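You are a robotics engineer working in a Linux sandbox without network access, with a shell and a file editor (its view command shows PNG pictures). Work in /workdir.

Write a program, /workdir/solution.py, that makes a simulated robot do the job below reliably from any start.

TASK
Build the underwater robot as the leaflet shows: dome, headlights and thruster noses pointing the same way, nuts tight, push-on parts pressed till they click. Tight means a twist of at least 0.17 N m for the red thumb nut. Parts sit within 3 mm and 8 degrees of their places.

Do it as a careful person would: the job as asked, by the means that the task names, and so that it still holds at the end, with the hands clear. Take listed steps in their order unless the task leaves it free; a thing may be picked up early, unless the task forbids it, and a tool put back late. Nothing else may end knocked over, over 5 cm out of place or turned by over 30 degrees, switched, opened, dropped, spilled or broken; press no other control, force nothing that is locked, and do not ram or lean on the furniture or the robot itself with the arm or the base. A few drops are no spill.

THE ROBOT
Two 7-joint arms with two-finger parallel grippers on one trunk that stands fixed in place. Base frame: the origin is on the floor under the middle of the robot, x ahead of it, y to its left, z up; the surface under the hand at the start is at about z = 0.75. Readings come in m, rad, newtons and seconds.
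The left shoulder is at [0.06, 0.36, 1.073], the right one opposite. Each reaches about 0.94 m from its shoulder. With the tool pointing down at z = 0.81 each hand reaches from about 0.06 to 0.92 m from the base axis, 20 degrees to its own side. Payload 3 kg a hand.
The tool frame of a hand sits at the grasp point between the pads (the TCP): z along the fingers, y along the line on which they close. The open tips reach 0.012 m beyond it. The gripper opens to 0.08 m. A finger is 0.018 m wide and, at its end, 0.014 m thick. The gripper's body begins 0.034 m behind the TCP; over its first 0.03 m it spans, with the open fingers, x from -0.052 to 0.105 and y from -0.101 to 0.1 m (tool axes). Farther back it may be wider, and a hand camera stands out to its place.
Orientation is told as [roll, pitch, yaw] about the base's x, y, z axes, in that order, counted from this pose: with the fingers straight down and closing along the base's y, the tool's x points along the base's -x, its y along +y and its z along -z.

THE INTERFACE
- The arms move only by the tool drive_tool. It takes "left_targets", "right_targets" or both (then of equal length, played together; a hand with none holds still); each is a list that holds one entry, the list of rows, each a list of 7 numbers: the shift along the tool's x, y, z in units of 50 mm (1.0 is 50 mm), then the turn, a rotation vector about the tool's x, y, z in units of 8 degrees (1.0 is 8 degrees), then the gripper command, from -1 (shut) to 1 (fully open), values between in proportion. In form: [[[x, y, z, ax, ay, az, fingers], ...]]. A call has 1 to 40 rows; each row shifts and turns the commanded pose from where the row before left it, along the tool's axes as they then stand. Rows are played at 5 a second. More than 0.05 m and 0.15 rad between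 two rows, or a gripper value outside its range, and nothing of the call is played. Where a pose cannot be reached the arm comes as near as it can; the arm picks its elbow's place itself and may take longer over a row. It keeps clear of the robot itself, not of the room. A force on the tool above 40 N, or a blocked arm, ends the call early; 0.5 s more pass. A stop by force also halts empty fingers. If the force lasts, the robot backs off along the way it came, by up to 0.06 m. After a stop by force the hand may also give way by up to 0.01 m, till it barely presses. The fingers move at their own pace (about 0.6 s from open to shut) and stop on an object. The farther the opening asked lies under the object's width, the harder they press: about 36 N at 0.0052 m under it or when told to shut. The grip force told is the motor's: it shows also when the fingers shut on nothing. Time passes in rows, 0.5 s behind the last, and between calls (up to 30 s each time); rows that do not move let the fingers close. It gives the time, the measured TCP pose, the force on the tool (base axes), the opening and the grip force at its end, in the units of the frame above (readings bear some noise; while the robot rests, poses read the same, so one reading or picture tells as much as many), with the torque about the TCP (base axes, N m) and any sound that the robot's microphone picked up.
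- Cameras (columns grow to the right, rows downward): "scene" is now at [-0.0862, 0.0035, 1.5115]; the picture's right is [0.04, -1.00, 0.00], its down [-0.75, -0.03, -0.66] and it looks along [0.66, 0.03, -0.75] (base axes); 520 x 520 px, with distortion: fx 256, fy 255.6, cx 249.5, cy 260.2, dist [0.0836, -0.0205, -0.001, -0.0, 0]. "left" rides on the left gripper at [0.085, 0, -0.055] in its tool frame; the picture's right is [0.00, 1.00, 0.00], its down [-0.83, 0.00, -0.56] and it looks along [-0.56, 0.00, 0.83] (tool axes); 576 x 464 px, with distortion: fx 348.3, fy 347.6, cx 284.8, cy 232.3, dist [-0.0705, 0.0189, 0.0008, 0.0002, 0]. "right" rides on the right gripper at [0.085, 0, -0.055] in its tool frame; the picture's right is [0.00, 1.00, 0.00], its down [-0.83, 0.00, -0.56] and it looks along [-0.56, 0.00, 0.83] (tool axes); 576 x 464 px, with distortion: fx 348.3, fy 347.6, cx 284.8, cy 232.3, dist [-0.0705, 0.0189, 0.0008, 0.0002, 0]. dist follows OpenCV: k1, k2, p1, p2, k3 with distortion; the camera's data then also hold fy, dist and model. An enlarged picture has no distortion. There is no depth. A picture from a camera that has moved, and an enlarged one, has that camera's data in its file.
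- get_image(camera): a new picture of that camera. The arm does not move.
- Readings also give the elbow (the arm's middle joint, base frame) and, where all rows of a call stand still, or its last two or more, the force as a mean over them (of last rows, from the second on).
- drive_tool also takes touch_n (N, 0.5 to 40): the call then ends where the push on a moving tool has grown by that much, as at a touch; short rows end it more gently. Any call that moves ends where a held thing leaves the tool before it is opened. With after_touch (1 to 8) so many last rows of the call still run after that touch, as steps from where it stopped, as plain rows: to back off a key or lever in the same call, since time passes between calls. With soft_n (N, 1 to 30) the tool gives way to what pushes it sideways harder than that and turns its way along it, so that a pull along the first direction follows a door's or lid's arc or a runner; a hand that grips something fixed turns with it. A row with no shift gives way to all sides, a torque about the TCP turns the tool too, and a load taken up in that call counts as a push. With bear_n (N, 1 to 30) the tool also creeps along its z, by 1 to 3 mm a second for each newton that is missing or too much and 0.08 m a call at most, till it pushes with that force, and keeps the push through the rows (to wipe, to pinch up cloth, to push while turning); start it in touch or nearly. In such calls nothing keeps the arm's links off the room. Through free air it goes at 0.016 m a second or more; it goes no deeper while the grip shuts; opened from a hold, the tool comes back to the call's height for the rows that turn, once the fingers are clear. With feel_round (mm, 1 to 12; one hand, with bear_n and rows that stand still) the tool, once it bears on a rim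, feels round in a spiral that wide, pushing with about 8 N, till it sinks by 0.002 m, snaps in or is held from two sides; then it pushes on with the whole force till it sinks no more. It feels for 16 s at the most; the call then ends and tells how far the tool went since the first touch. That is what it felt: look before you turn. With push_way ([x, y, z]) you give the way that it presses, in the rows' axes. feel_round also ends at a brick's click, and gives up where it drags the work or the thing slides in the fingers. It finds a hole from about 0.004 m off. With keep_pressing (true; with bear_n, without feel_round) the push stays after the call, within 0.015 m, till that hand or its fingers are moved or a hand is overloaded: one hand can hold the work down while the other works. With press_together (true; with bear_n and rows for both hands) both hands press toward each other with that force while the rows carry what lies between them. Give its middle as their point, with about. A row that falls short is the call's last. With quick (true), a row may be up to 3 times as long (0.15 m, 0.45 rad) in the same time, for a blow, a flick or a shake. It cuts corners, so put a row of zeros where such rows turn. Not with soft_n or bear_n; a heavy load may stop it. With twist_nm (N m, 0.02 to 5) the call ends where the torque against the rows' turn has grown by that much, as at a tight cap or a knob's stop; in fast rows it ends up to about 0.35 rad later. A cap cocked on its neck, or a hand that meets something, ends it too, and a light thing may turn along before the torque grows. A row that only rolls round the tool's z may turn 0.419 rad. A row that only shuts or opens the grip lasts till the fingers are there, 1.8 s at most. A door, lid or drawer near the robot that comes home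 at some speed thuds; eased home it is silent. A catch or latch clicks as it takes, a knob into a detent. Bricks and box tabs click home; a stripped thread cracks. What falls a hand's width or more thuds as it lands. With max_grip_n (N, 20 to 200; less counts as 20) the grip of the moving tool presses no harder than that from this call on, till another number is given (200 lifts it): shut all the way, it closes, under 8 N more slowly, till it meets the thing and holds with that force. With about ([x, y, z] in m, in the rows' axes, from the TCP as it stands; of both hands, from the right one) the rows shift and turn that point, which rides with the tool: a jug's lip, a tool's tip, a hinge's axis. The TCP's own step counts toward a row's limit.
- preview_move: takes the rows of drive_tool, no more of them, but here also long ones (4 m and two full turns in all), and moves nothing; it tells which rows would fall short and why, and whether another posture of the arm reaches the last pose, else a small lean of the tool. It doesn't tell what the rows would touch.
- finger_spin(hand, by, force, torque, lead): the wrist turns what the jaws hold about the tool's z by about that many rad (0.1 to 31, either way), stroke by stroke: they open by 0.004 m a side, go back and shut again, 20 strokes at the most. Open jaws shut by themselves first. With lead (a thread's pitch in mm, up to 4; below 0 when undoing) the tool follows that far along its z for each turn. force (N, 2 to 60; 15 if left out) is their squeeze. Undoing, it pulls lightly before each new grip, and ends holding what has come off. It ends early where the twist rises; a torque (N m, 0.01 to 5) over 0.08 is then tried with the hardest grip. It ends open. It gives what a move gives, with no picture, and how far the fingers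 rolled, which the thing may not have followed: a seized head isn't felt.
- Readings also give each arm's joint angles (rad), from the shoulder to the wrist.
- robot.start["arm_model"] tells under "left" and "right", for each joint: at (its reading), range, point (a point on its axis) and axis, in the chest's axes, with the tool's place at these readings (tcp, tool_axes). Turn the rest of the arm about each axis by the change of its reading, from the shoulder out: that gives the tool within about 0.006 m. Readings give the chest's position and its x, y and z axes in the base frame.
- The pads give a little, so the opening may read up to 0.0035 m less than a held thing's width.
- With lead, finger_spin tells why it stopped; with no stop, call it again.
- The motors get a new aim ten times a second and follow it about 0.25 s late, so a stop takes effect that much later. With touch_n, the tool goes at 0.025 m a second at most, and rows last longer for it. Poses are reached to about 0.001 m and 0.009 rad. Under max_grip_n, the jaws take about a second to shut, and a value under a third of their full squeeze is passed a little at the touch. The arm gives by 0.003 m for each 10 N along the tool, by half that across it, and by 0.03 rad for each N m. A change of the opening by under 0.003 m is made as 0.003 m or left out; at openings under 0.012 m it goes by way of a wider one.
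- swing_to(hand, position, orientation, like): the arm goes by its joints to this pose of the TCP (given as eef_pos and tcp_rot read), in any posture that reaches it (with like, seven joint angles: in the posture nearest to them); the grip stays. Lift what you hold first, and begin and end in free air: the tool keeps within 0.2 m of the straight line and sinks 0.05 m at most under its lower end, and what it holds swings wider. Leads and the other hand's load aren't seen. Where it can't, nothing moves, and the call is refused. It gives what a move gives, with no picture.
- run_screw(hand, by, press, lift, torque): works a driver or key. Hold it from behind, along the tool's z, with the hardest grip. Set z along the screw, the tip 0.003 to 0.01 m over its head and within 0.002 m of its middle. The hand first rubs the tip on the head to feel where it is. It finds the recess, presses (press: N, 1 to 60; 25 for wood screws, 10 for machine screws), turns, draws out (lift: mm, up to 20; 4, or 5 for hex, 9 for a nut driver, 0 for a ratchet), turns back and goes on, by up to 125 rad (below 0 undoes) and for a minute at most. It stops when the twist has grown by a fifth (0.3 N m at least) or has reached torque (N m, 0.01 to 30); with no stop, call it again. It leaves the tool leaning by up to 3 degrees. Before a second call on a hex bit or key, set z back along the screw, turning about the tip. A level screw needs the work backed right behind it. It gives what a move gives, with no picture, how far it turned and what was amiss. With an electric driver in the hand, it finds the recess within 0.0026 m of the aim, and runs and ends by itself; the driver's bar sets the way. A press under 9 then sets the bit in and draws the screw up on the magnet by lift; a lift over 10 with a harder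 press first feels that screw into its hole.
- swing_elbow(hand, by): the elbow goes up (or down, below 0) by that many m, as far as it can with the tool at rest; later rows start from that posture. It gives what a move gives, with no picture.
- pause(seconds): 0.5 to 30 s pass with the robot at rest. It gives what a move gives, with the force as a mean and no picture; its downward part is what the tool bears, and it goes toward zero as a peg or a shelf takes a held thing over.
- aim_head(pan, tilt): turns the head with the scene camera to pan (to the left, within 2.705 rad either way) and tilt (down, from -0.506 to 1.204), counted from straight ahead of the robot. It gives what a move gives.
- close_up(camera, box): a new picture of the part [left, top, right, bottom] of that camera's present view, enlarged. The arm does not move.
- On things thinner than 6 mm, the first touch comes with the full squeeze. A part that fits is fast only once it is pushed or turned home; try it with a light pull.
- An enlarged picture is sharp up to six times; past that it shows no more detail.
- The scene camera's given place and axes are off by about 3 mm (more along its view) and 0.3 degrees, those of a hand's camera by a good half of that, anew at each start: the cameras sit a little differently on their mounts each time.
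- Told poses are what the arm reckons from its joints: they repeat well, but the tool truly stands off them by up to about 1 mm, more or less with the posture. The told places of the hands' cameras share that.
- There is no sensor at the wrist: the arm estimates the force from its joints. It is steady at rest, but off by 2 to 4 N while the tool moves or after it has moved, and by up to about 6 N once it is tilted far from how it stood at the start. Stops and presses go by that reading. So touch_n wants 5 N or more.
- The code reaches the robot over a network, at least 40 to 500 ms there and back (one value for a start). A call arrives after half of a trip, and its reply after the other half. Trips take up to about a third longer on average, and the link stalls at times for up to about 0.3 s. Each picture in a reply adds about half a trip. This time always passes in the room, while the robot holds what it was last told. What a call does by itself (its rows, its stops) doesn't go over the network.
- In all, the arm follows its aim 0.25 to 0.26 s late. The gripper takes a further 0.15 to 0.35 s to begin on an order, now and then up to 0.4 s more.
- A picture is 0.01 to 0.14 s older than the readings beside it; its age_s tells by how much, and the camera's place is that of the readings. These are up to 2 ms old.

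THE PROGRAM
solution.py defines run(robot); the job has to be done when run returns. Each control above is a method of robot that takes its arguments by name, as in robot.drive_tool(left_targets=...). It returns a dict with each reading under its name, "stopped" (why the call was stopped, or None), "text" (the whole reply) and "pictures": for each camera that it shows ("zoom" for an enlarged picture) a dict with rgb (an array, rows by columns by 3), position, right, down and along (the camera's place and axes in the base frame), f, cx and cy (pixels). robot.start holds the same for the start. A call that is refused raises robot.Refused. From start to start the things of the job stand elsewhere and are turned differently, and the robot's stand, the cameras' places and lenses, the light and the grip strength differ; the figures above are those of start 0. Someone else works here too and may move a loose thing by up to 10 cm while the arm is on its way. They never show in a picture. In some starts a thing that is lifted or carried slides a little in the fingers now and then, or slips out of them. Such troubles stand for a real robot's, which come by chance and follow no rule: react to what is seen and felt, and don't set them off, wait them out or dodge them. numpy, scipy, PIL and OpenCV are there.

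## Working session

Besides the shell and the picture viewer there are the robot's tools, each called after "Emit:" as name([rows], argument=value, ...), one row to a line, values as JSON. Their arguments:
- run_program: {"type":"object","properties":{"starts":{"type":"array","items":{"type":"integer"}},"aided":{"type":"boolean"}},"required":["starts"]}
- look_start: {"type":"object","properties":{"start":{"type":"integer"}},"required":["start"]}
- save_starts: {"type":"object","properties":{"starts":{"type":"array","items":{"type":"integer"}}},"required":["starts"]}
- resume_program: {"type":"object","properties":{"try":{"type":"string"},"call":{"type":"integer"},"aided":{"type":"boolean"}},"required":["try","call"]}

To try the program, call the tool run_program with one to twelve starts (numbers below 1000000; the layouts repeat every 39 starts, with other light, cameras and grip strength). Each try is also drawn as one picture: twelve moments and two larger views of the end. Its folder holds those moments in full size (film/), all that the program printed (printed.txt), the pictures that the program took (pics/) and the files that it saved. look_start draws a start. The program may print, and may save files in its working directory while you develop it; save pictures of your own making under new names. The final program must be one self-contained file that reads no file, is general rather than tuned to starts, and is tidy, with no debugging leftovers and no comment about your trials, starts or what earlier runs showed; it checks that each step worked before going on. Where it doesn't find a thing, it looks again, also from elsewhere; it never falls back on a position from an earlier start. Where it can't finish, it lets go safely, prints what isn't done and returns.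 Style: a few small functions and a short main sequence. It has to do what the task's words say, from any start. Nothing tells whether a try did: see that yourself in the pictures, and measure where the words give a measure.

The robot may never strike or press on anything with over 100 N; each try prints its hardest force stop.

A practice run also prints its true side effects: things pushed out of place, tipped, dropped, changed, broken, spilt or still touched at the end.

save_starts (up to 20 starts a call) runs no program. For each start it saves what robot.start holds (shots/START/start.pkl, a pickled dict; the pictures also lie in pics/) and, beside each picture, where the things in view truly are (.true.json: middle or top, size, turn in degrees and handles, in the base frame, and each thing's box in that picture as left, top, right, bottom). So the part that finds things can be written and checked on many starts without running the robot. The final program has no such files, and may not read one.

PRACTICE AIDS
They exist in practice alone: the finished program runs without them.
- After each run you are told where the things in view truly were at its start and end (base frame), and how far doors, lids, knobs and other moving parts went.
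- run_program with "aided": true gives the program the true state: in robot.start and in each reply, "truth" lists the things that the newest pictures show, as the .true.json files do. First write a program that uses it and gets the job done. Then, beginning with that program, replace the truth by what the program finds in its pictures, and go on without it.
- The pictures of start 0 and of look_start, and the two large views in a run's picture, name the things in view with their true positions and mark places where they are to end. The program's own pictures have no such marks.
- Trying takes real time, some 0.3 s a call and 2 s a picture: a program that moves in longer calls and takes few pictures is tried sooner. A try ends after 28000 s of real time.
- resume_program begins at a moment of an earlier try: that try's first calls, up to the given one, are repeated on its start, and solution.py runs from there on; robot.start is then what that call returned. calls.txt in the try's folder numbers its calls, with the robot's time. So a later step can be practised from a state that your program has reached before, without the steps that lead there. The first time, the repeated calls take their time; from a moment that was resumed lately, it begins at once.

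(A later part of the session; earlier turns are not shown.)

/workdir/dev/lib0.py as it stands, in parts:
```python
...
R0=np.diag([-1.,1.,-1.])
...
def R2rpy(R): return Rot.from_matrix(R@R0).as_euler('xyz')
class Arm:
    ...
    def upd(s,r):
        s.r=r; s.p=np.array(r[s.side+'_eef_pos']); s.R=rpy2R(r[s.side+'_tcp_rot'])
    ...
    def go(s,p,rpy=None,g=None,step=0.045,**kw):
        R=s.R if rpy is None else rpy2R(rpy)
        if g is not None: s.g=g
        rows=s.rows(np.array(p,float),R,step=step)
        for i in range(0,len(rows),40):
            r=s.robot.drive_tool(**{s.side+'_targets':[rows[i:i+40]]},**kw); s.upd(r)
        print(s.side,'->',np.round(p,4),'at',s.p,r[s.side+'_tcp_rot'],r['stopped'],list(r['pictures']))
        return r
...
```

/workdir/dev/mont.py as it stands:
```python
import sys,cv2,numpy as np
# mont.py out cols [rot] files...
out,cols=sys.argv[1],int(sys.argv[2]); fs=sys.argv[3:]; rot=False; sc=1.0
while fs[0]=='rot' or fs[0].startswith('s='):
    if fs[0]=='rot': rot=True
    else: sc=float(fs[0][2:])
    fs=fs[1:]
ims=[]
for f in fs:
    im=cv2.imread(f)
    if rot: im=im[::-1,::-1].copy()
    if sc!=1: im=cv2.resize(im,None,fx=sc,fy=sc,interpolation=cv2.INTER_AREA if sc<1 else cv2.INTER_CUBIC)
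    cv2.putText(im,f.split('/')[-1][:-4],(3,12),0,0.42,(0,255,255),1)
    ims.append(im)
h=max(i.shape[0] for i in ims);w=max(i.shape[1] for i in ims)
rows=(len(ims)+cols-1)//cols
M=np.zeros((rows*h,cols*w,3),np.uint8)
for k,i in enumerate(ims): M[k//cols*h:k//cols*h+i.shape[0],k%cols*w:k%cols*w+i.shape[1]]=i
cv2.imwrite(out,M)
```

Emit:
run_program(starts=[0], aided=true)

```text
start 0: the program ran to its end; ended at 9 s after 16 calls; force stops 0; side effects: none; picture: runs/005_start0/film.png
truly, at the start (base frame, m): vehicle frame middle [0.756, 0.061, 0.794], turned -90.0 degrees; pressure hull middle [0.854, -0.133, 0.779], turned -95.0 degrees; vehicle deck middle [0.926, 0.358, 0.767], turned -64.0 degrees; ballast weight middle [0.867, -0.03, 0.764], turned -120.0 degrees; ballast weight middle [0.652, -0.037, 0.764], turned -98.0 degrees; battery pack middle [0.912, -0.321, 0.768], turned -117.0 degrees; thruster middle [0.774, -0.109, 0.774], turned -98.0 degrees; headlight middle [0.777, -0.168, 0.769], turned -67.0 degrees; red thumb nut middle [0.577, -0.015, 0.757], turned -107.0 degrees; propeller middle [0.746, -0.229, 0.759], turned -83.0 degrees; propeller guard middle [0.606, 0.164, 0.764], turned -84.0 degrees; float middle [0.622, 0.254, 0.766], turned -58.0 degrees; float middle [0.724, 0.233, 0.766], turned -126.0 degrees; thruster middle [0.713, -0.12, 0.774], turned -62.0 degrees; headlight middle [0.6, -0.198, 0.769], turned -123.0 degrees; red thumb nut middle [0.584, -0.078, 0.757], turned -73.0 degrees
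truly, at the end (base frame, m): vehicle frame middle [0.756, 0.061, 0.794], turned -90.0 degrees; pressure hull middle [0.854, -0.133, 0.779], turned -95.0 degrees; vehicle deck middle [0.926, 0.358, 0.767], turned -64.0 degrees; ballast weight middle [0.867, -0.03, 0.764], turned -120.0 degrees; ballast weight middle [0.652, -0.037, 0.764], turned -98.0 degrees; battery pack middle [0.912, -0.321, 0.768], turned -117.0 degrees; thruster middle [0.774, -0.109, 0.774], turned -98.0 degrees; headlight middle [0.777, -0.168, 0.769], turned -67.0 degrees; red thumb nut middle [0.577, -0.015, 0.757], turned -107.0 degrees; propeller middle [0.746, -0.229, 0.759], turned -83.0 degrees; propeller guard middle [0.606, 0.164, 0.764], turned -84.0 degrees; float middle [0.622, 0.254, 0.766], turned -58.0 degrees; float middle [0.724, 0.233, 0.766], turned -126.0 degrees; thruster middle [0.713, -0.12, 0.774], turned -62.0 degrees; headlight middle [0.6, -0.198, 0.769], turned -123.0 degrees; red thumb nut middle [0.584, -0.078, 0.757], turned -73.0 degrees
left -> [0.55 0.45 1.1 ] at [0.5501 0.4506 1.0999] [-0.002, 0.0, -0.002] None []
right -> [ 0.8  -0.04  1.04] at [ 0.7996 -0.0411  1.0398] [0.002, -0.748, -0.002] None []
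right -> [ 0.82 -0.02  1.03] at [ 0.8202 -0.0204  1.0324] [0.0, -0.702, 0.0] None []
right -> [ 0.82 -0.02  1.03] at [ 0.8205 -0.0187  1.0279] [0.001, -0.583, 0.001] None []
```

```bash
cd /workdir; F=($(ls runs/005_start0/pics/*zoom.png)); python3 dev/mont.py pics/a.png 2 rot ${F[@]:0:4};python3 dev/mont.py pics/b.png 2 rot ${F[@]:4:4};python3 dev/mont.py pics/c.png 2 rot ${F[@]:8:4}
```

```text
(no output)
```

View /workdir/pics/a.png

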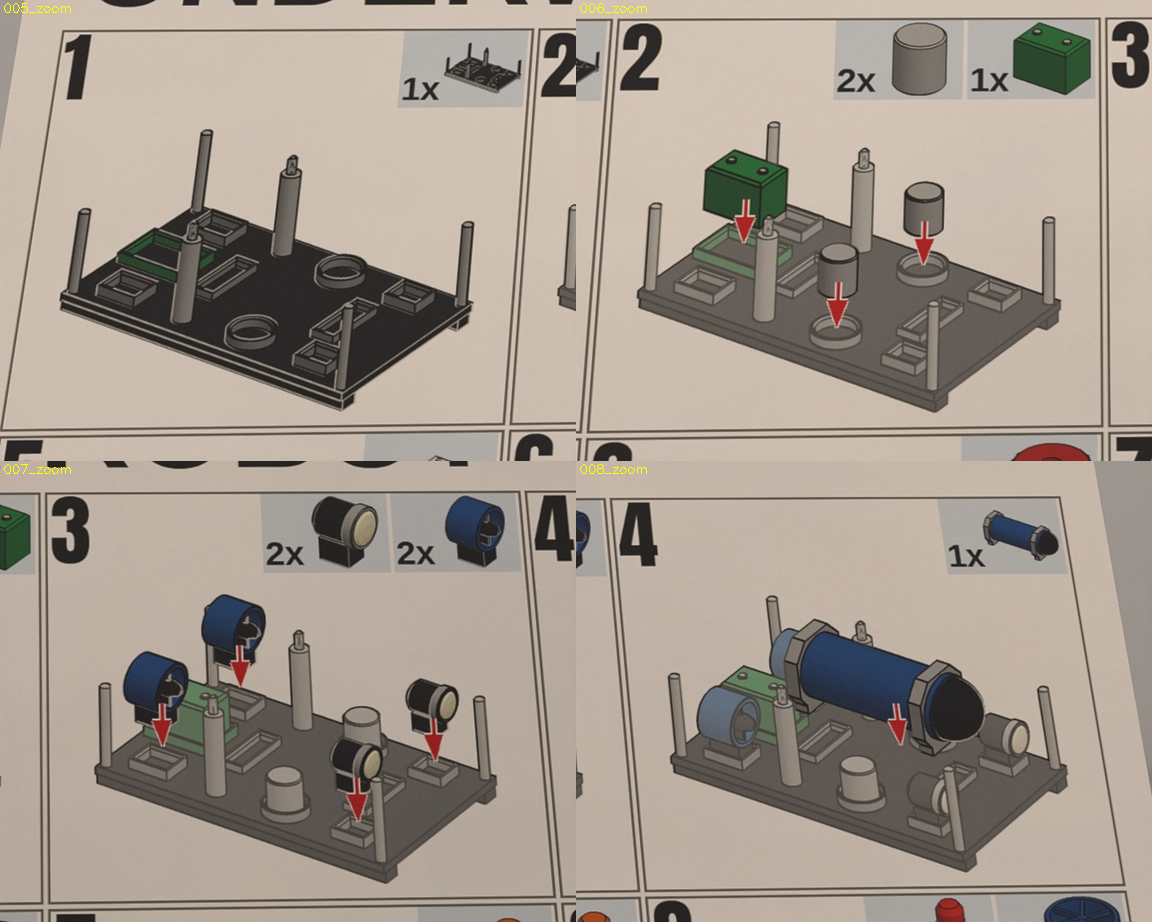

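View /workdir/pics/b.png

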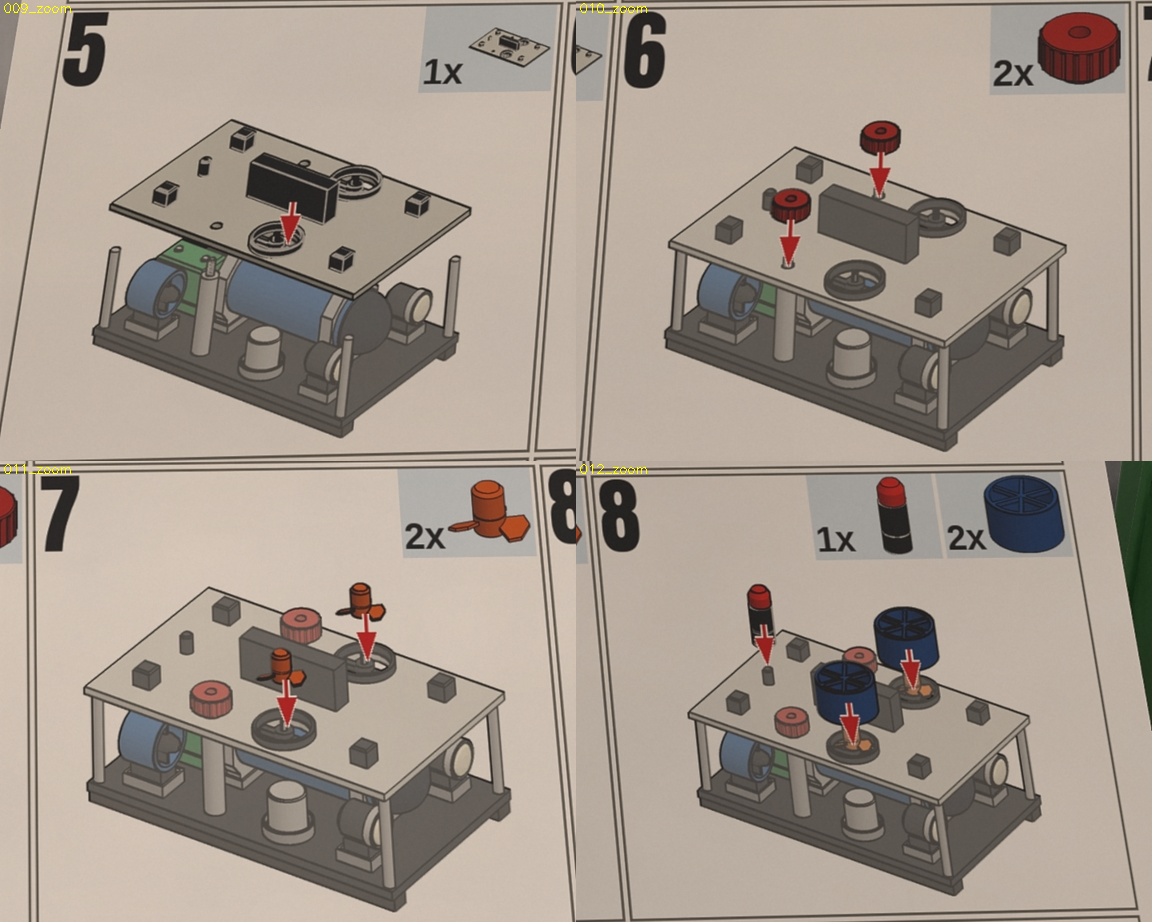

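View /workdir/pics/c.png

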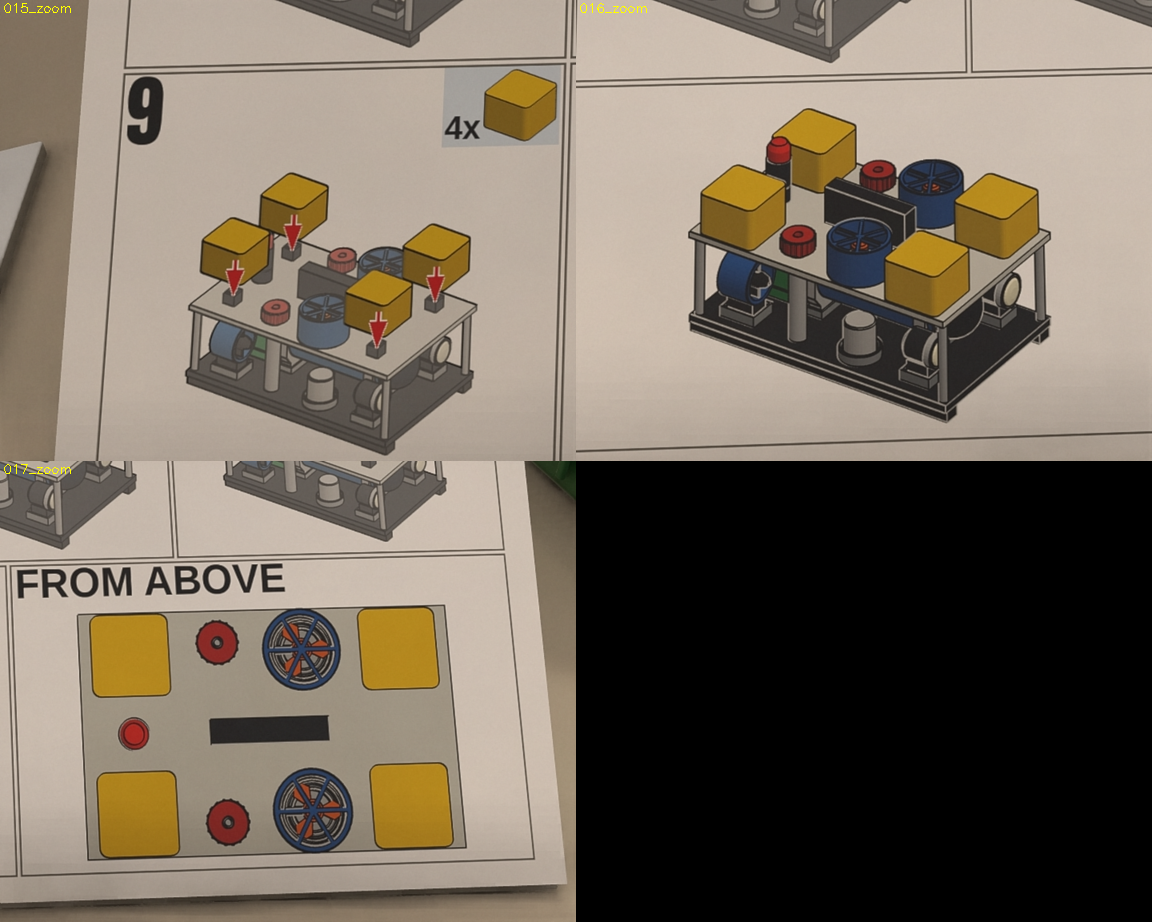

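```bash
cd /workdir; python3 - <<'E'
import json,pickle,collections,numpy as np
D=collections.defaultdict(list)
for s in range(20):
    seen={}
    for c in ['scene','left','right']:
        for t in json.load(open(f'shots/{s}/pics/000_{c}.true.json'))['things']:
            seen[(t['name'],tuple(t['centre']))]=t
    for t in seen.values(): D[t['name']].append(t['centre']+[t['yaw'],t['tilt']]+t['size']+t['foot_top_z'])
    f=[t for t in seen.values() if t['name']=='vehicle frame'][0]
    d=[t for t in seen.values() if t['name']=='vehicle deck'][0]
    h=[t for t in seen.values() if t['name']=='pressure hull'][0]
    st=pickle.load(open(f'shots/{s}/start.pkl','rb'))
    print(s,len(seen),f['centre'],f['yaw'],d['centre'],d['yaw'],h['centre'],h['yaw'],st['chest position'],st['chest axes'][0])
np.set_printoptions(precision=3,suppress=True,linewidth=200)
for k,v in D.items():
    v=np.array(v);print(k,len(v));print('  min',v.min(0));print('  max',v.max(0))
E
python3 dev/mont.py pics/a.png 4 s=0.6 $(for i in 1 2 3 4 5 6 7 8; do echo shots/$i/pics/000_right.png shots/$i/pics/000_left.png; done)
```

```text
0 16 [0.756, 0.061, 0.794] -90.0 [0.926, 0.358, 0.767] -64.0 [0.854, -0.133, 0.779] -95.0 [0.0001, -0.0001, 1.0731] [1.0, 0.0, 0.0]
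1 16 [0.783, 0.077, 0.794] -89.0 [0.816, 0.356, 0.767] -94.0 [0.911, -0.199, 0.779] -66.0 [-0.0, 0.0001, 1.073] [1.0, -0.0004, 0.0]
2 16 [0.752, 0.096, 0.794] -91.0 [0.838, 0.392, 0.767] -107.0 [0.889, -0.068, 0.779] -69.0 [-0.0001, -0.0001, 1.073] [1.0, -0.0004, 0.0]
3 16 [0.797, 0.072, 0.794] -96.0 [0.913, 0.335, 0.767] -90.0 [0.87, -0.196, 0.779] -70.0 [0.0, 0.0, 1.0729] [1.0, -0.0004, 0.0]
4 16 [0.778, 0.056, 0.794] -91.0 [0.833, 0.362, 0.767] -90.0 [0.857, -0.168, 0.779] -94.0 [0.0, -0.0002, 1.0727] [1.0, -0.0004, 0.0]
5 16 [0.824, 0.088, 0.794] -95.0 [0.909, 0.357, 0.767] -68.0 [0.874, -0.141, 0.779] -94.0 [-0.0002, 0.0, 1.0731] [1.0, -0.0004, 0.0]
6 16 [0.818, 0.095, 0.794] -93.0 [0.841, 0.385, 0.767] -84.0 [0.85, -0.176, 0.779] -84.0 [0.0001, -0.0001, 1.0731] [1.0, 0.0, 0.0]
7 16 [0.824, 0.085, 0.794] -96.0 [0.829, 0.368, 0.767] -93.0 [0.85, -0.154, 0.779] -82.0 [0.0002, 0.0, 1.0731] [1.0, -0.0004, 0.0]
8 16 [0.785, 0.066, 0.794] -95.0 [0.834, 0.331, 0.767] -89.0 [0.908, -0.137, 0.779] -67.0 [-0.0, 0.0001, 1.0729] [1.0, 0.0, 0.0]
9 16 [0.795, 0.095, 0.794] -92.0 [0.816, 0.361, 0.767] -87.0 [0.925, -0.195, 0.779] -83.0 [0.0001, -0.0001, 1.0731] [1.0, -0.0004, 0.0]
10 16 [0.807, 0.074, 0.794] -102.0 [0.879, 0.376, 0.767] -70.0 [0.846, -0.165, 0.779] -86.0 [0.0, 0.0001, 1.0728] [1.0, -0.0004, 0.0]
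11 16 [0.775, 0.083, 0.794] -89.0 [0.882, 0.363, 0.767] -89.0 [0.878, -0.139, 0.779] -61.0 [-0.0001, 0.0001, 1.073] [1.0, -0.0004, 0.0]
12 16 [0.791, 0.073, 0.794] -112.0 [0.818, 0.394, 0.767] -95.0 [0.862, -0.163, 0.779] -84.0 [-0.0001, -0.0001, 1.073] [1.0, -0.0004, 0.0]
13 16 [0.783, 0.073, 0.794] -77.0 [0.882, 0.325, 0.767] -88.0 [0.888, -0.164, 0.779] -90.0 [-0.0002, -0.0002, 1.0731] [1.0, -0.0004, 0.0]
14 16 [0.803, 0.09, 0.794] -85.0 [0.848, 0.346, 0.767] -78.0 [0.917, -0.12, 0.779] -89.0 [-0.0001, 0.0001, 1.073] [1.0, 0.0, 0.0]
15 16 [0.783, 0.063, 0.794] -85.0 [0.867, 0.381, 0.767] -120.0 [0.866, -0.171, 0.779] -84.0 [0.0, -0.0001, 1.0729] [1.0, -0.0004, 0.0]
16 16 [0.794, 0.08, 0.794] -90.0 [0.833, 0.386, 0.767] -93.0 [0.878, -0.142, 0.779] -68.0 [-0.0, 0.0001, 1.0728] [1.0, 0.0, 0.0]
17 16 [0.779, 0.079, 0.794] -77.0 [0.817, 0.333, 0.767] -89.0 [0.871, -0.162, 0.779] -95.0 [0.0001, -0.0001, 1.0731] [1.0, -0.0004, 0.0]
18 16 [0.782, 0.074, 0.794] -92.0 [0.84, 0.358, 0.767] -90.0 [0.904, -0.195, 0.779] -89.0 [0.0, 0.0001, 1.0731] [1.0, -0.0004, 0.0]
19 16 [0.815, 0.078, 0.794] -86.0 [0.846, 0.376, 0.767] -61.0 [0.852, -0.144, 0.779] -97.0 [0.0, -0.0, 1.0731] [1.0, -0.0004, 0.0]
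vehicle frame 20
  min [   0.752    0.056    0.794 -112.       0.       0.22     0.132    0.089    0.75     0.839]
  max [  0.824   0.096   0.794 -77.      0.      0.22    0.132   0.089   0.75    0.839]
pressure hull 20
  min [  0.846  -0.199   0.779 -97.      0.      0.133   0.052   0.057   0.75    0.807]
  max [  0.925  -0.068   0.779 -61.      0.      0.133   0.052   0.057   0.75    0.807]
vehicle deck 20
  min [   0.816    0.325    0.767 -120.       0.       0.22     0.136    0.034    0.75     0.784]
  max [  0.926   0.394   0.767 -61.      0.      0.22    0.136   0.034   0.75    0.784]
ballast weight 40
  min [   0.652   -0.171    0.764 -128.       0.       0.024    0.024    0.028    0.75     0.778]
  max [  0.878   0.004   0.764 -57.      0.      0.024   0.024   0.028   0.75    0.778]
battery pack 20
  min [   0.782   -0.341    0.768 -124.       0.       0.042    0.028    0.036    0.75     0.785]
  max [  0.912  -0.259   0.768 -70.      0.      0.042   0.028   0.036   0.75    0.785]
thruster 40
  min [   0.583   -0.194    0.774 -127.       0.       0.033    0.036    0.049    0.75     0.799]
  max [  0.831   0.005   0.774 -61.      0.      0.033   0.036   0.049   0.75    0.799]
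headlight 40
  min [   0.582   -0.353    0.769 -127.       0.       0.027    0.025    0.038    0.75     0.787]
  max [  0.844  -0.133   0.769 -54.      0.      0.027   0.025   0.038   0.75    0.787]
red thumb nut 40
  min [   0.574   -0.217    0.757 -129.       0.       0.024    0.024    0.015    0.75     0.765]
  max [  0.768   0.026   0.757 -56.      0.      0.024   0.024   0.015   0.75    0.765]
propeller 20
  min [   0.573   -0.271    0.759 -115.       0.       0.027    0.031    0.019    0.75     0.769]
  max [  0.753  -0.15    0.759 -66.      0.      0.027   0.031   0.019   0.75    0.769]
propeller guard 20
  min [   0.606    0.146    0.764 -112.       0.       0.046    0.046    0.028    0.75     0.778]
  max [  0.695   0.184   0.764 -59.      0.      0.046   0.046   0.028   0.75    0.778]
float 40
  min [   0.577    0.231    0.766 -126.       0.       0.046    0.046    0.032    0.75     0.782]
  max [  0.788   0.371   0.766 -52.      0.      0.046   0.046   0.032   0.75    0.782]
```

View /workdir/pics/a.png

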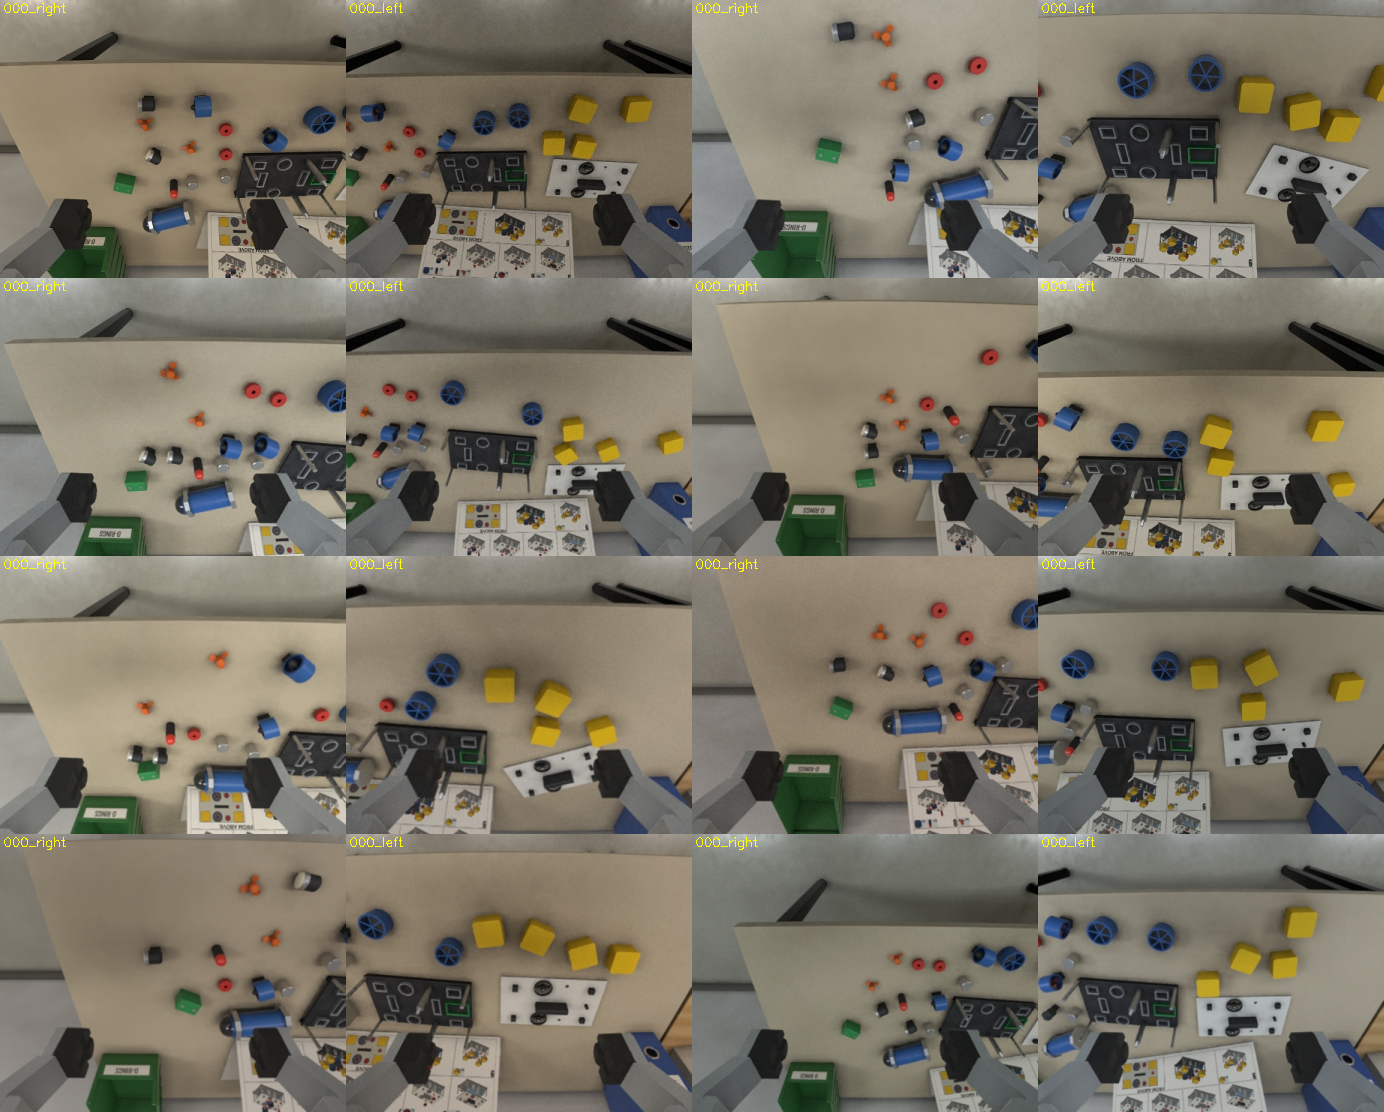

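```bash
cd /workdir; cat >> dev/lib0.py <<'E'
CAMP=np.array([0.085,0,-0.055]); 
def view_pose(target,dist,lean,yaw):
    """TCP pose whose camera looks at target, lean rad from the vertical, heading yaw."""
    R=Rot.from_euler('z',yaw).as_matrix()@Rot.from_euler('y',0.595-lean).as_matrix()@R0
    al=R@np.array([-0.5605,0,0.8281]); c=np.array(target)-dist*al
    return c-R@CAMP,R2rpy(R)
def proj(p,P):
    d=np.array(P)-p['position']; x=d@p['right']/(d@p['along']); y=d@p['down']/(d@p['along'])
    k=p.get('dist',np.zeros(5)); r2=x*x+y*y; s=1+k[0]*r2+k[1]*r2*r2
    return p['cx']+p['f']*x*s,p['cy']+p.get('fy',p['f'])*y*s
def shot(A,target,dist,lean,yaw,size,g=None):
    p,r=view_pose(target,dist,lean,yaw)
    A.go(p,r,g=g); A.upd(A.robot.pause(seconds=0.7))
    w=min(574,max(96,348*size/dist)); h=w*464/576
    r=A.robot.close_up(camera=A.side,box=[int(285-w/2),int(232-h/2),int(285+w/2),int(232+h/2)])
    return r
E
cat dev/lib0.py > solution.py; cat >> solution.py <<'E'
def run(robot):
    L,R=Arm(robot,'left'),Arm(robot,'right')
    R.go([0.55,-0.4,1.1],[0,0,0])
    F=[0.756,0.061,0.78]
    for lean,yaw in [(0,0),(0.6,0),(0.6,-0.9),(0.6,0.9),(0.6,-1.57)]:
        shot(L,F,0.27,lean,yaw,0.28)
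    for dy in (-0.06,0.06):
      for lean,yaw in [(0.1,0),(0.7,0)]:
        shot(L,[0.756,0.061+dy,0.775],0.25,lean,yaw,0.16)
    D=[0.926,0.358,0.76]
    for lean,yaw in [(0.3,0.45),(0.7,0.45),(0.7,-0.4),(0.7,0.9)]:
        shot(L,D,0.27,lean,yaw,0.28)
    for T,sz in [([0.606,0.164,0.764],0.075),([0.622,0.254,0.766],0.085)]:
        for lean,yaw in [(0,0),(0.6,0),(0.9,0.5)]:
            shot(L,T,0.2,lean,yaw,sz)
    L.go([0.55,0.45,1.1],[0,0,0])
    for T,sz in [([0.854,-0.133,0.779],0.17),([0.912,-0.321,0.768],0.075),([0.713,-0.12,0.774],0.08),([0.6,-0.198,0.769],0.065),([0.584,-0.078,0.757],0.05),([0.652,-0.037,0.764],0.055),([0.746,-0.229,0.759],0.1)]:
        for lean,yaw in [(0.15,0),(0.9,0),(0.8,0.9),(0.8,-0.9)]:
            shot(R,T,0.22,lean,yaw,sz)
E
```

```text
(no output)
```

Emit:
run_program(starts=[0], aided=true)

```text
start 0: the program ran to its end; ended at 180 s after 143 calls; force stops 0; side effects: none; picture: runs/006_start0/film.png
truly, at the start (base frame, m): vehicle frame middle [0.756, 0.061, 0.794], turned -90.0 degrees; pressure hull middle [0.854, -0.133, 0.779], turned -95.0 degrees; vehicle deck middle [0.926, 0.358, 0.767], turned -64.0 degrees; ballast weight middle [0.867, -0.03, 0.764], turned -120.0 degrees; ballast weight middle [0.652, -0.037, 0.764], turned -98.0 degrees; battery pack middle [0.912, -0.321, 0.768], turned -117.0 degrees; thruster middle [0.774, -0.109, 0.774], turned -98.0 degrees; headlight middle [0.777, -0.168, 0.769], turned -67.0 degrees; red thumb nut middle [0.577, -0.015, 0.757], turned -107.0 degrees; propeller middle [0.746, -0.229, 0.759], turned -83.0 degrees; propeller guard middle [0.606, 0.164, 0.764], turned -84.0 degrees; float middle [0.622, 0.254, 0.766], turned -58.0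 degrees; float middle [0.724, 0.233, 0.766], turned -126.0 degrees; thruster middle [0.713, -0.12, 0.774], turned -62.0 degrees; headlight middle [0.6, -0.198, 0.769], turned -123.0 degrees; red thumb nut middle [0.584, -0.078, 0.757], turned -73.0 degrees
truly, at the end (base frame, m): vehicle frame middle [0.756, 0.061, 0.794], turned -90.0 degrees; pressure hull middle [0.854, -0.133, 0.779], turned -95.0 degrees; vehicle deck middle [0.926, 0.358, 0.767], turned -64.0 degrees; ballast weight middle [0.867, -0.03, 0.764], turned -120.0 degrees; ballast weight middle [0.652, -0.037, 0.764], turned -98.0 degrees; battery pack middle [0.912, -0.321, 0.768], turned -117.0 degrees; thruster middle [0.774, -0.109, 0.774], turned -98.0 degrees; headlight middle [0.777, -0.168, 0.769], turned -67.0 degrees; red thumb nut middle [0.577, -0.015, 0.757], turned -107.0 degrees; propeller middle [0.746, -0.229, 0.759], turned -83.0 degrees; propeller guard middle [0.606, 0.164, 0.764], turned -84.0 degrees; float middle [0.622, 0.254, 0.766], turned -58.0 degrees; float middle [0.724, 0.233, 0.766], turned -126.0 degrees; thruster middle [0.713, -0.12, 0.774], turned -62.0 degrees; headlight middle [0.6, -0.198, 0.769], turned -123.0 degrees; red thumb nut middle [0.584, -0.078, 0.757], turned -73.0 degrees
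3  0.8893] [0.0, -0.304, 0.0] None []
right -> [ 0.8146 -0.1827  0.8957] at [ 0.8141 -0.1819  0.8961] [0.0, -0.202, 0.902] None []
right -> [ 0.8146 -0.0833  0.8957] at [ 0.8141 -0.0828  0.8956] [0.002, -0.206, -0.899] None []
right -> [ 0.9322 -0.321   0.8993] at [ 0.8347 -0.127   0.8962] [-0.04, -0.091, -0.738] None []
right -> [ 0.8373 -0.321   0.8778] at [ 0.8376 -0.3207  0.879 ] [-0.004, -0.304, 0.009] None []
right -> [ 0.8726 -0.3707  0.8847] at [ 0.8727 -0.3714  0.8841] [-0.002, -0.211, 0.902] None []
right -> [ 0.8726 -0.2713  0.8847] at [ 0.8722 -0.2711  0.8842] [-0.004, -0.211, -0.903] None []
right -> [ 0.7332 -0.12    0.9053] at [ 0.7327 -0.12    0.9056] [0.007, 0.443, 0.0] None []
right -> [ 0.6383 -0.12    0.8838] at [ 0.639  -0.1207  0.8842] [-0.003, -0.302, 0.002] None []
right -> [ 0.6736 -0.1697  0.8907] at [ 0.6733 -0.1702  0.8907] [-0.002, -0.208, 0.902] None []
right -> [ 0.6736 -0.0703  0.8907] at [ 0.6727 -0.0698  0.8908] [-0.003, -0.199, -0.901] None []
right -> [ 0.6202 -0.198   0.9003] at [ 0.6204 -0.1972  0.9004] [0.0, 0.438, 0.005] None []
right -> [ 0.5253 -0.198   0.8788] at [ 0.5247 -0.1983  0.8793] [0.0, -0.302, -0.002] None []
right -> [ 0.5606 -0.2477  0.8857] at [ 0.561  -0.2482  0.8852] [0.004, -0.204, 0.91] None []
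right -> [ 0.5606 -0.1483  0.8857] at [ 0.5606 -0.1482  0.8846] [0.0, -0.208, -0.906] None []
right -> [ 0.6042 -0.078   0.8883] at [ 0.6044 -0.0782  0.8892] [0.007, 0.443, 0.0] None []
right -> [ 0.5093 -0.078   0.8668] at [ 0.5092 -0.0782  0.8666] [-0.004, -0.309, 0.0] None []
right -> [ 0.5446 -0.1277  0.8737] at [ 0.5448 -0.1274  0.874 ] [-0.002, -0.208, 0.908] None []
right -> [ 0.5446 -0.0283  0.8737] at [ 0.5444 -0.0281  0.8739] [-0.003, -0.203, -0.902] None []
right -> [ 0.6722 -0.037   0.8953] at [ 0.6715 -0.0363  0.8947] [0.0, 0.445, 0.007] None []
right -> [ 0.5773 -0.037   0.8738] at [ 0.5776 -0.0375  0.8749] [0.007, -0.311, -0.009] None []
right -> [ 0.6126 -0.0867  0.8807] at [ 0.6124 -0.0864  0.8806] [0.002, -0.201, 0.905] None []
right -> [0.6126 0.0127 0.8807] at [0.6126 0.0125 0.88  ] [-0.002, -0.209, -0.906] None []
right -> [ 0.7662 -0.229   0.8903] at [ 0.7615 -0.2212  0.8897] [-0.002, 0.424, -0.026] None []
right -> [ 0.6713 -0.229   0.8688] at [ 0.671  -0.2288  0.8686] [0.0, -0.307, 0.0] None []
right -> [ 0.7066 -0.2787  0.8757] at [ 0.7065 -0.2793  0.876 ] [-0.002, -0.208, 0.901] None []
right -> [ 0.7066 -0.1793  0.8757] at [ 0.7064 -0.1795  0.876 ] [-0.004, -0.206, -0.906] None []
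```

```bash
cd /workdir; head -22 runs/006_start0/printed.txt; F=($(ls runs/006_start0/pics/*zoom.png)); echo ${#F[@]}; python3 dev/mont.py pics/a.png 3 ${F[@]:0:9}; python3 dev/mont.py pics/b.png 2 ${F[@]:9:4}; python3 dev/mont.py pics/c.png 3 s=0.7 ${F[@]:13:6}
```

```text
right -> [ 0.55 -0.4   1.1 ] at [ 0.5495 -0.4007  1.1002] [0.002, 0.0, 0.0] None []
left -> [0.7956 0.061  0.9568] at [0.7281 0.1108 0.9973] [-0.003, 0.384, 0.002] None []
left -> [0.6888 0.061  0.9483] at [0.6878 0.0619 0.9483] [0.007, -0.002, -0.003] None []
left -> [0.7142 0.1136 0.9483] at [0.7139 0.1135 0.9474] [-0.005, -0.007, -0.906] None []
left -> [0.7142 0.0084 0.9483] at [0.7143 0.0077 0.9491] [-0.003, -0.007, 0.904] None []
left -> [0.7559 0.1282 0.9483] at [0.7566 0.1283 0.9476] [-0.007, -0.002, -1.576] None []
left -> [0.7797 0.001  0.935 ] at [0.7637 0.0798 0.9426] [-0.101, 0.18, -0.984] None []
left -> [0.6852 0.001  0.9204] at [0.6852 0.0016 0.9209] [-0.004, -0.109, 0.002] None []
left -> [0.7797 0.121  0.935 ] at [0.7484 0.083  0.9299] [-0.002, 0.3, 0.0] None []
left -> [0.6852 0.121  0.9204] at [0.6846 0.1209 0.9207] [0.0, -0.107, 0.002] None []
left -> [0.913  0.3517 0.9406] at [0.8298 0.2684 0.9336] [-0.016, 0.15, 0.288] None []
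left -> [0.8507 0.3216 0.9207] at [0.8499 0.3213 0.9209] [-0.005, -0.103, 0.448] None []
left -> [0.849  0.3906 0.9207] at [0.8497 0.3904 0.9204] [0.003, -0.103, -0.4] None []
left -> [0.874  0.2925 0.9207] at [0.8733 0.293  0.9212] [0.0, -0.103, 0.902] None []
left -> [0.6456 0.164  0.8708] at [0.6465 0.1631 0.871 ] [0.002, 0.591, -0.004] None []
left -> [0.5783 0.164  0.8745] at [0.5782 0.1643 0.8739] [-0.002, -0.005, 0.005] None []
left -> [0.5542 0.1357 0.8614] at [0.5546 0.1353 0.8623] [0.0, -0.312, 0.499] None []
left -> [0.6616 0.254  0.8728] at [0.6613 0.2541 0.8721] [-0.004, 0.599, -0.005] None []
left -> [0.5943 0.254  0.8765] at [0.5947 0.2539 0.8768] [-0.002, -0.002, 0.0] None []
left -> [0.5702 0.2257 0.8634] at [0.5703 0.2262 0.8636] [-0.003, -0.312, 0.504] None []
left -> [0.55 0.45 1.1 ] at [0.55   0.4491 1.1   ] [0.0, 0.0, 0.002] None []
right -> [ 0.8742 -0.133   0.9103] at [ 0.7766 -0.2136  0.9665] [0.0, 0.311, -0.002] None []
47
```

View /workdir/pics/a.png

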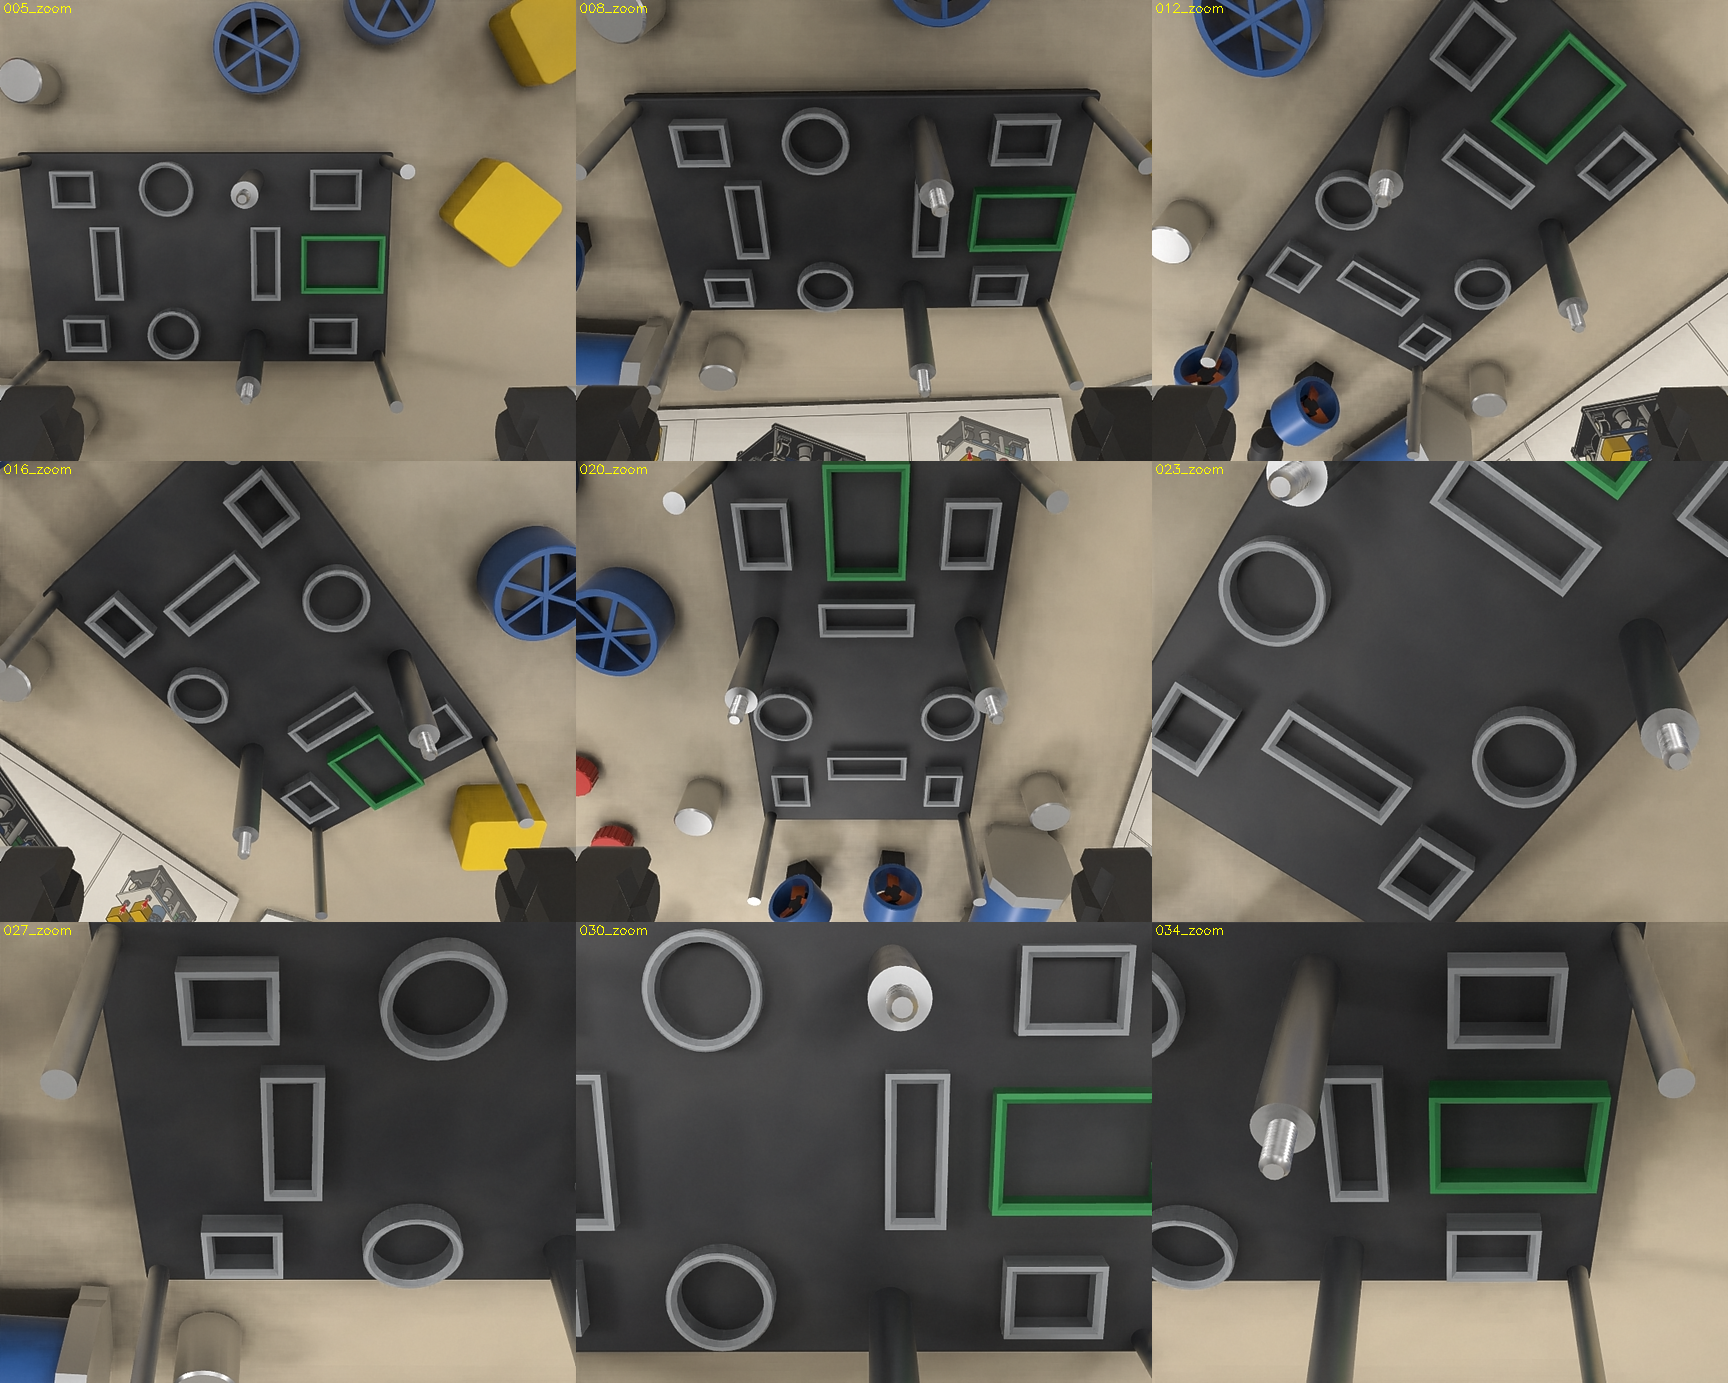

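View /workdir/pics/b.png

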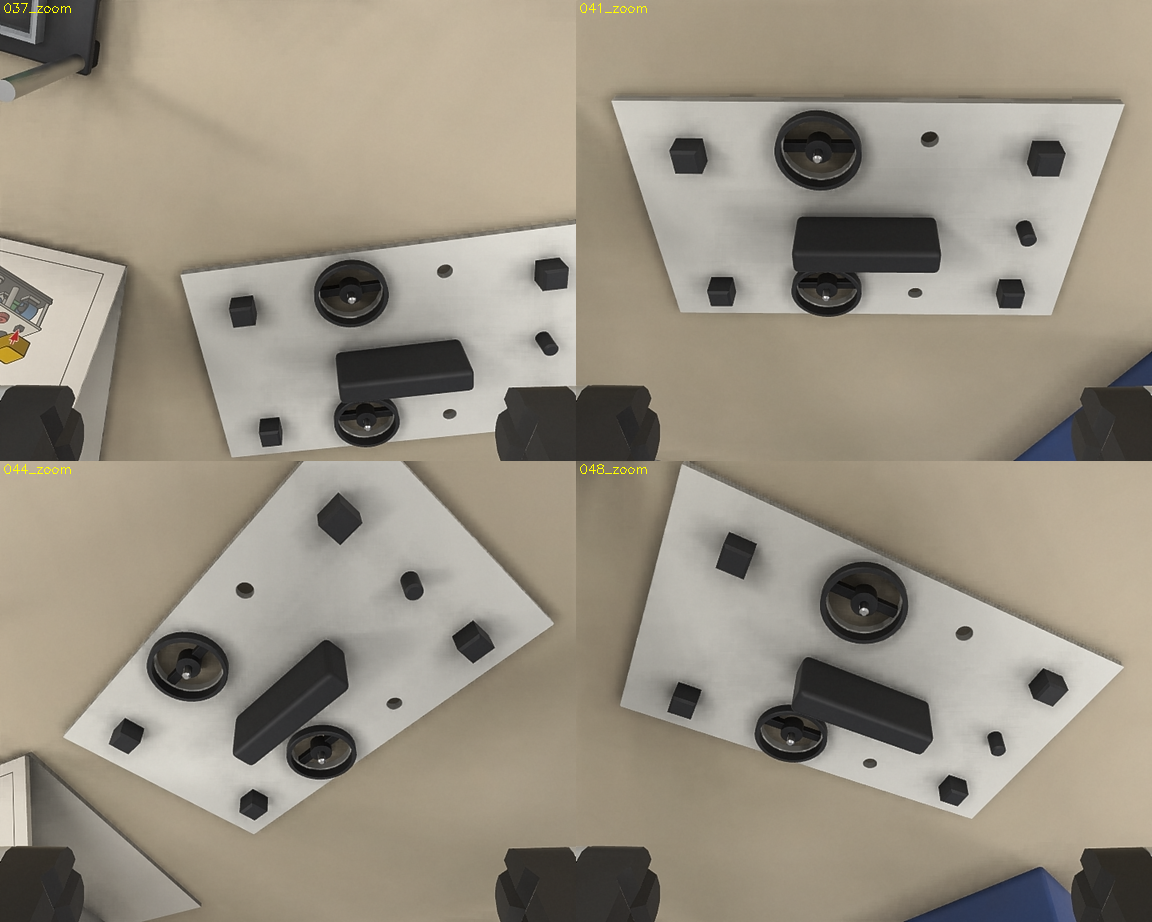

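View /workdir/pics/c.png

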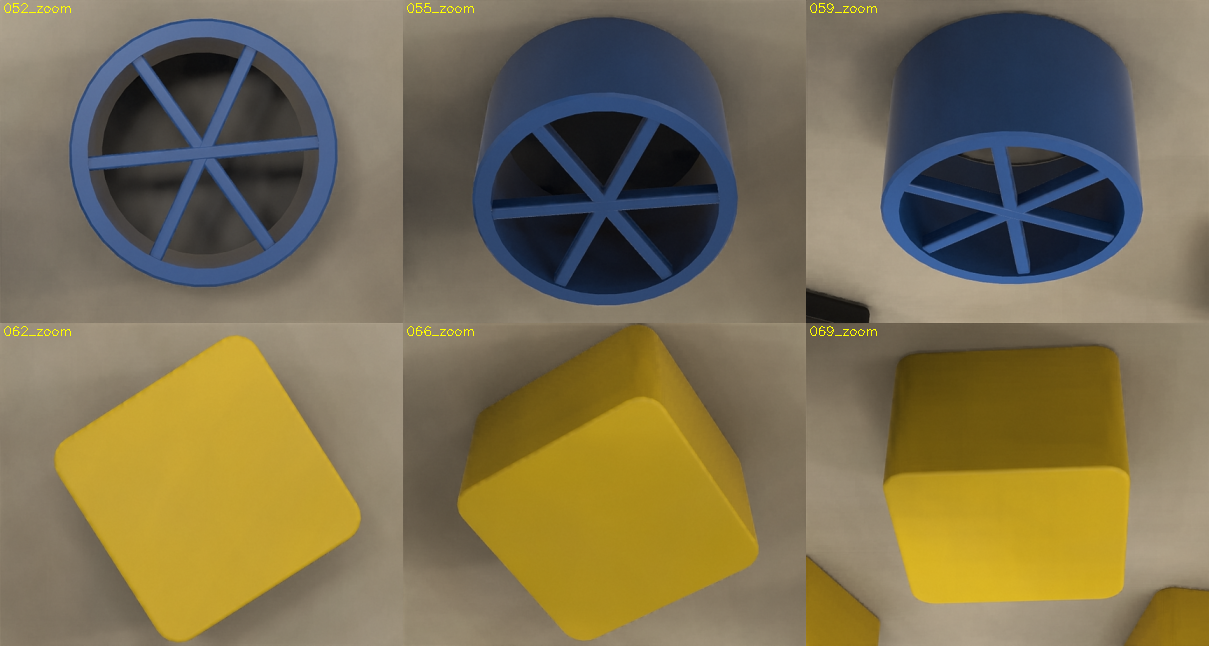

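```bash
cd /workdir; F=($(ls runs/006_start0/pics/*zoom.png)); python3 dev/mont.py pics/a.png 4 rot s=0.7 ${F[@]:19:16}; python3 dev/mont.py pics/b.png 4 rot s=0.6 ${F[@]:35:12}
```

```text
(no output)
```

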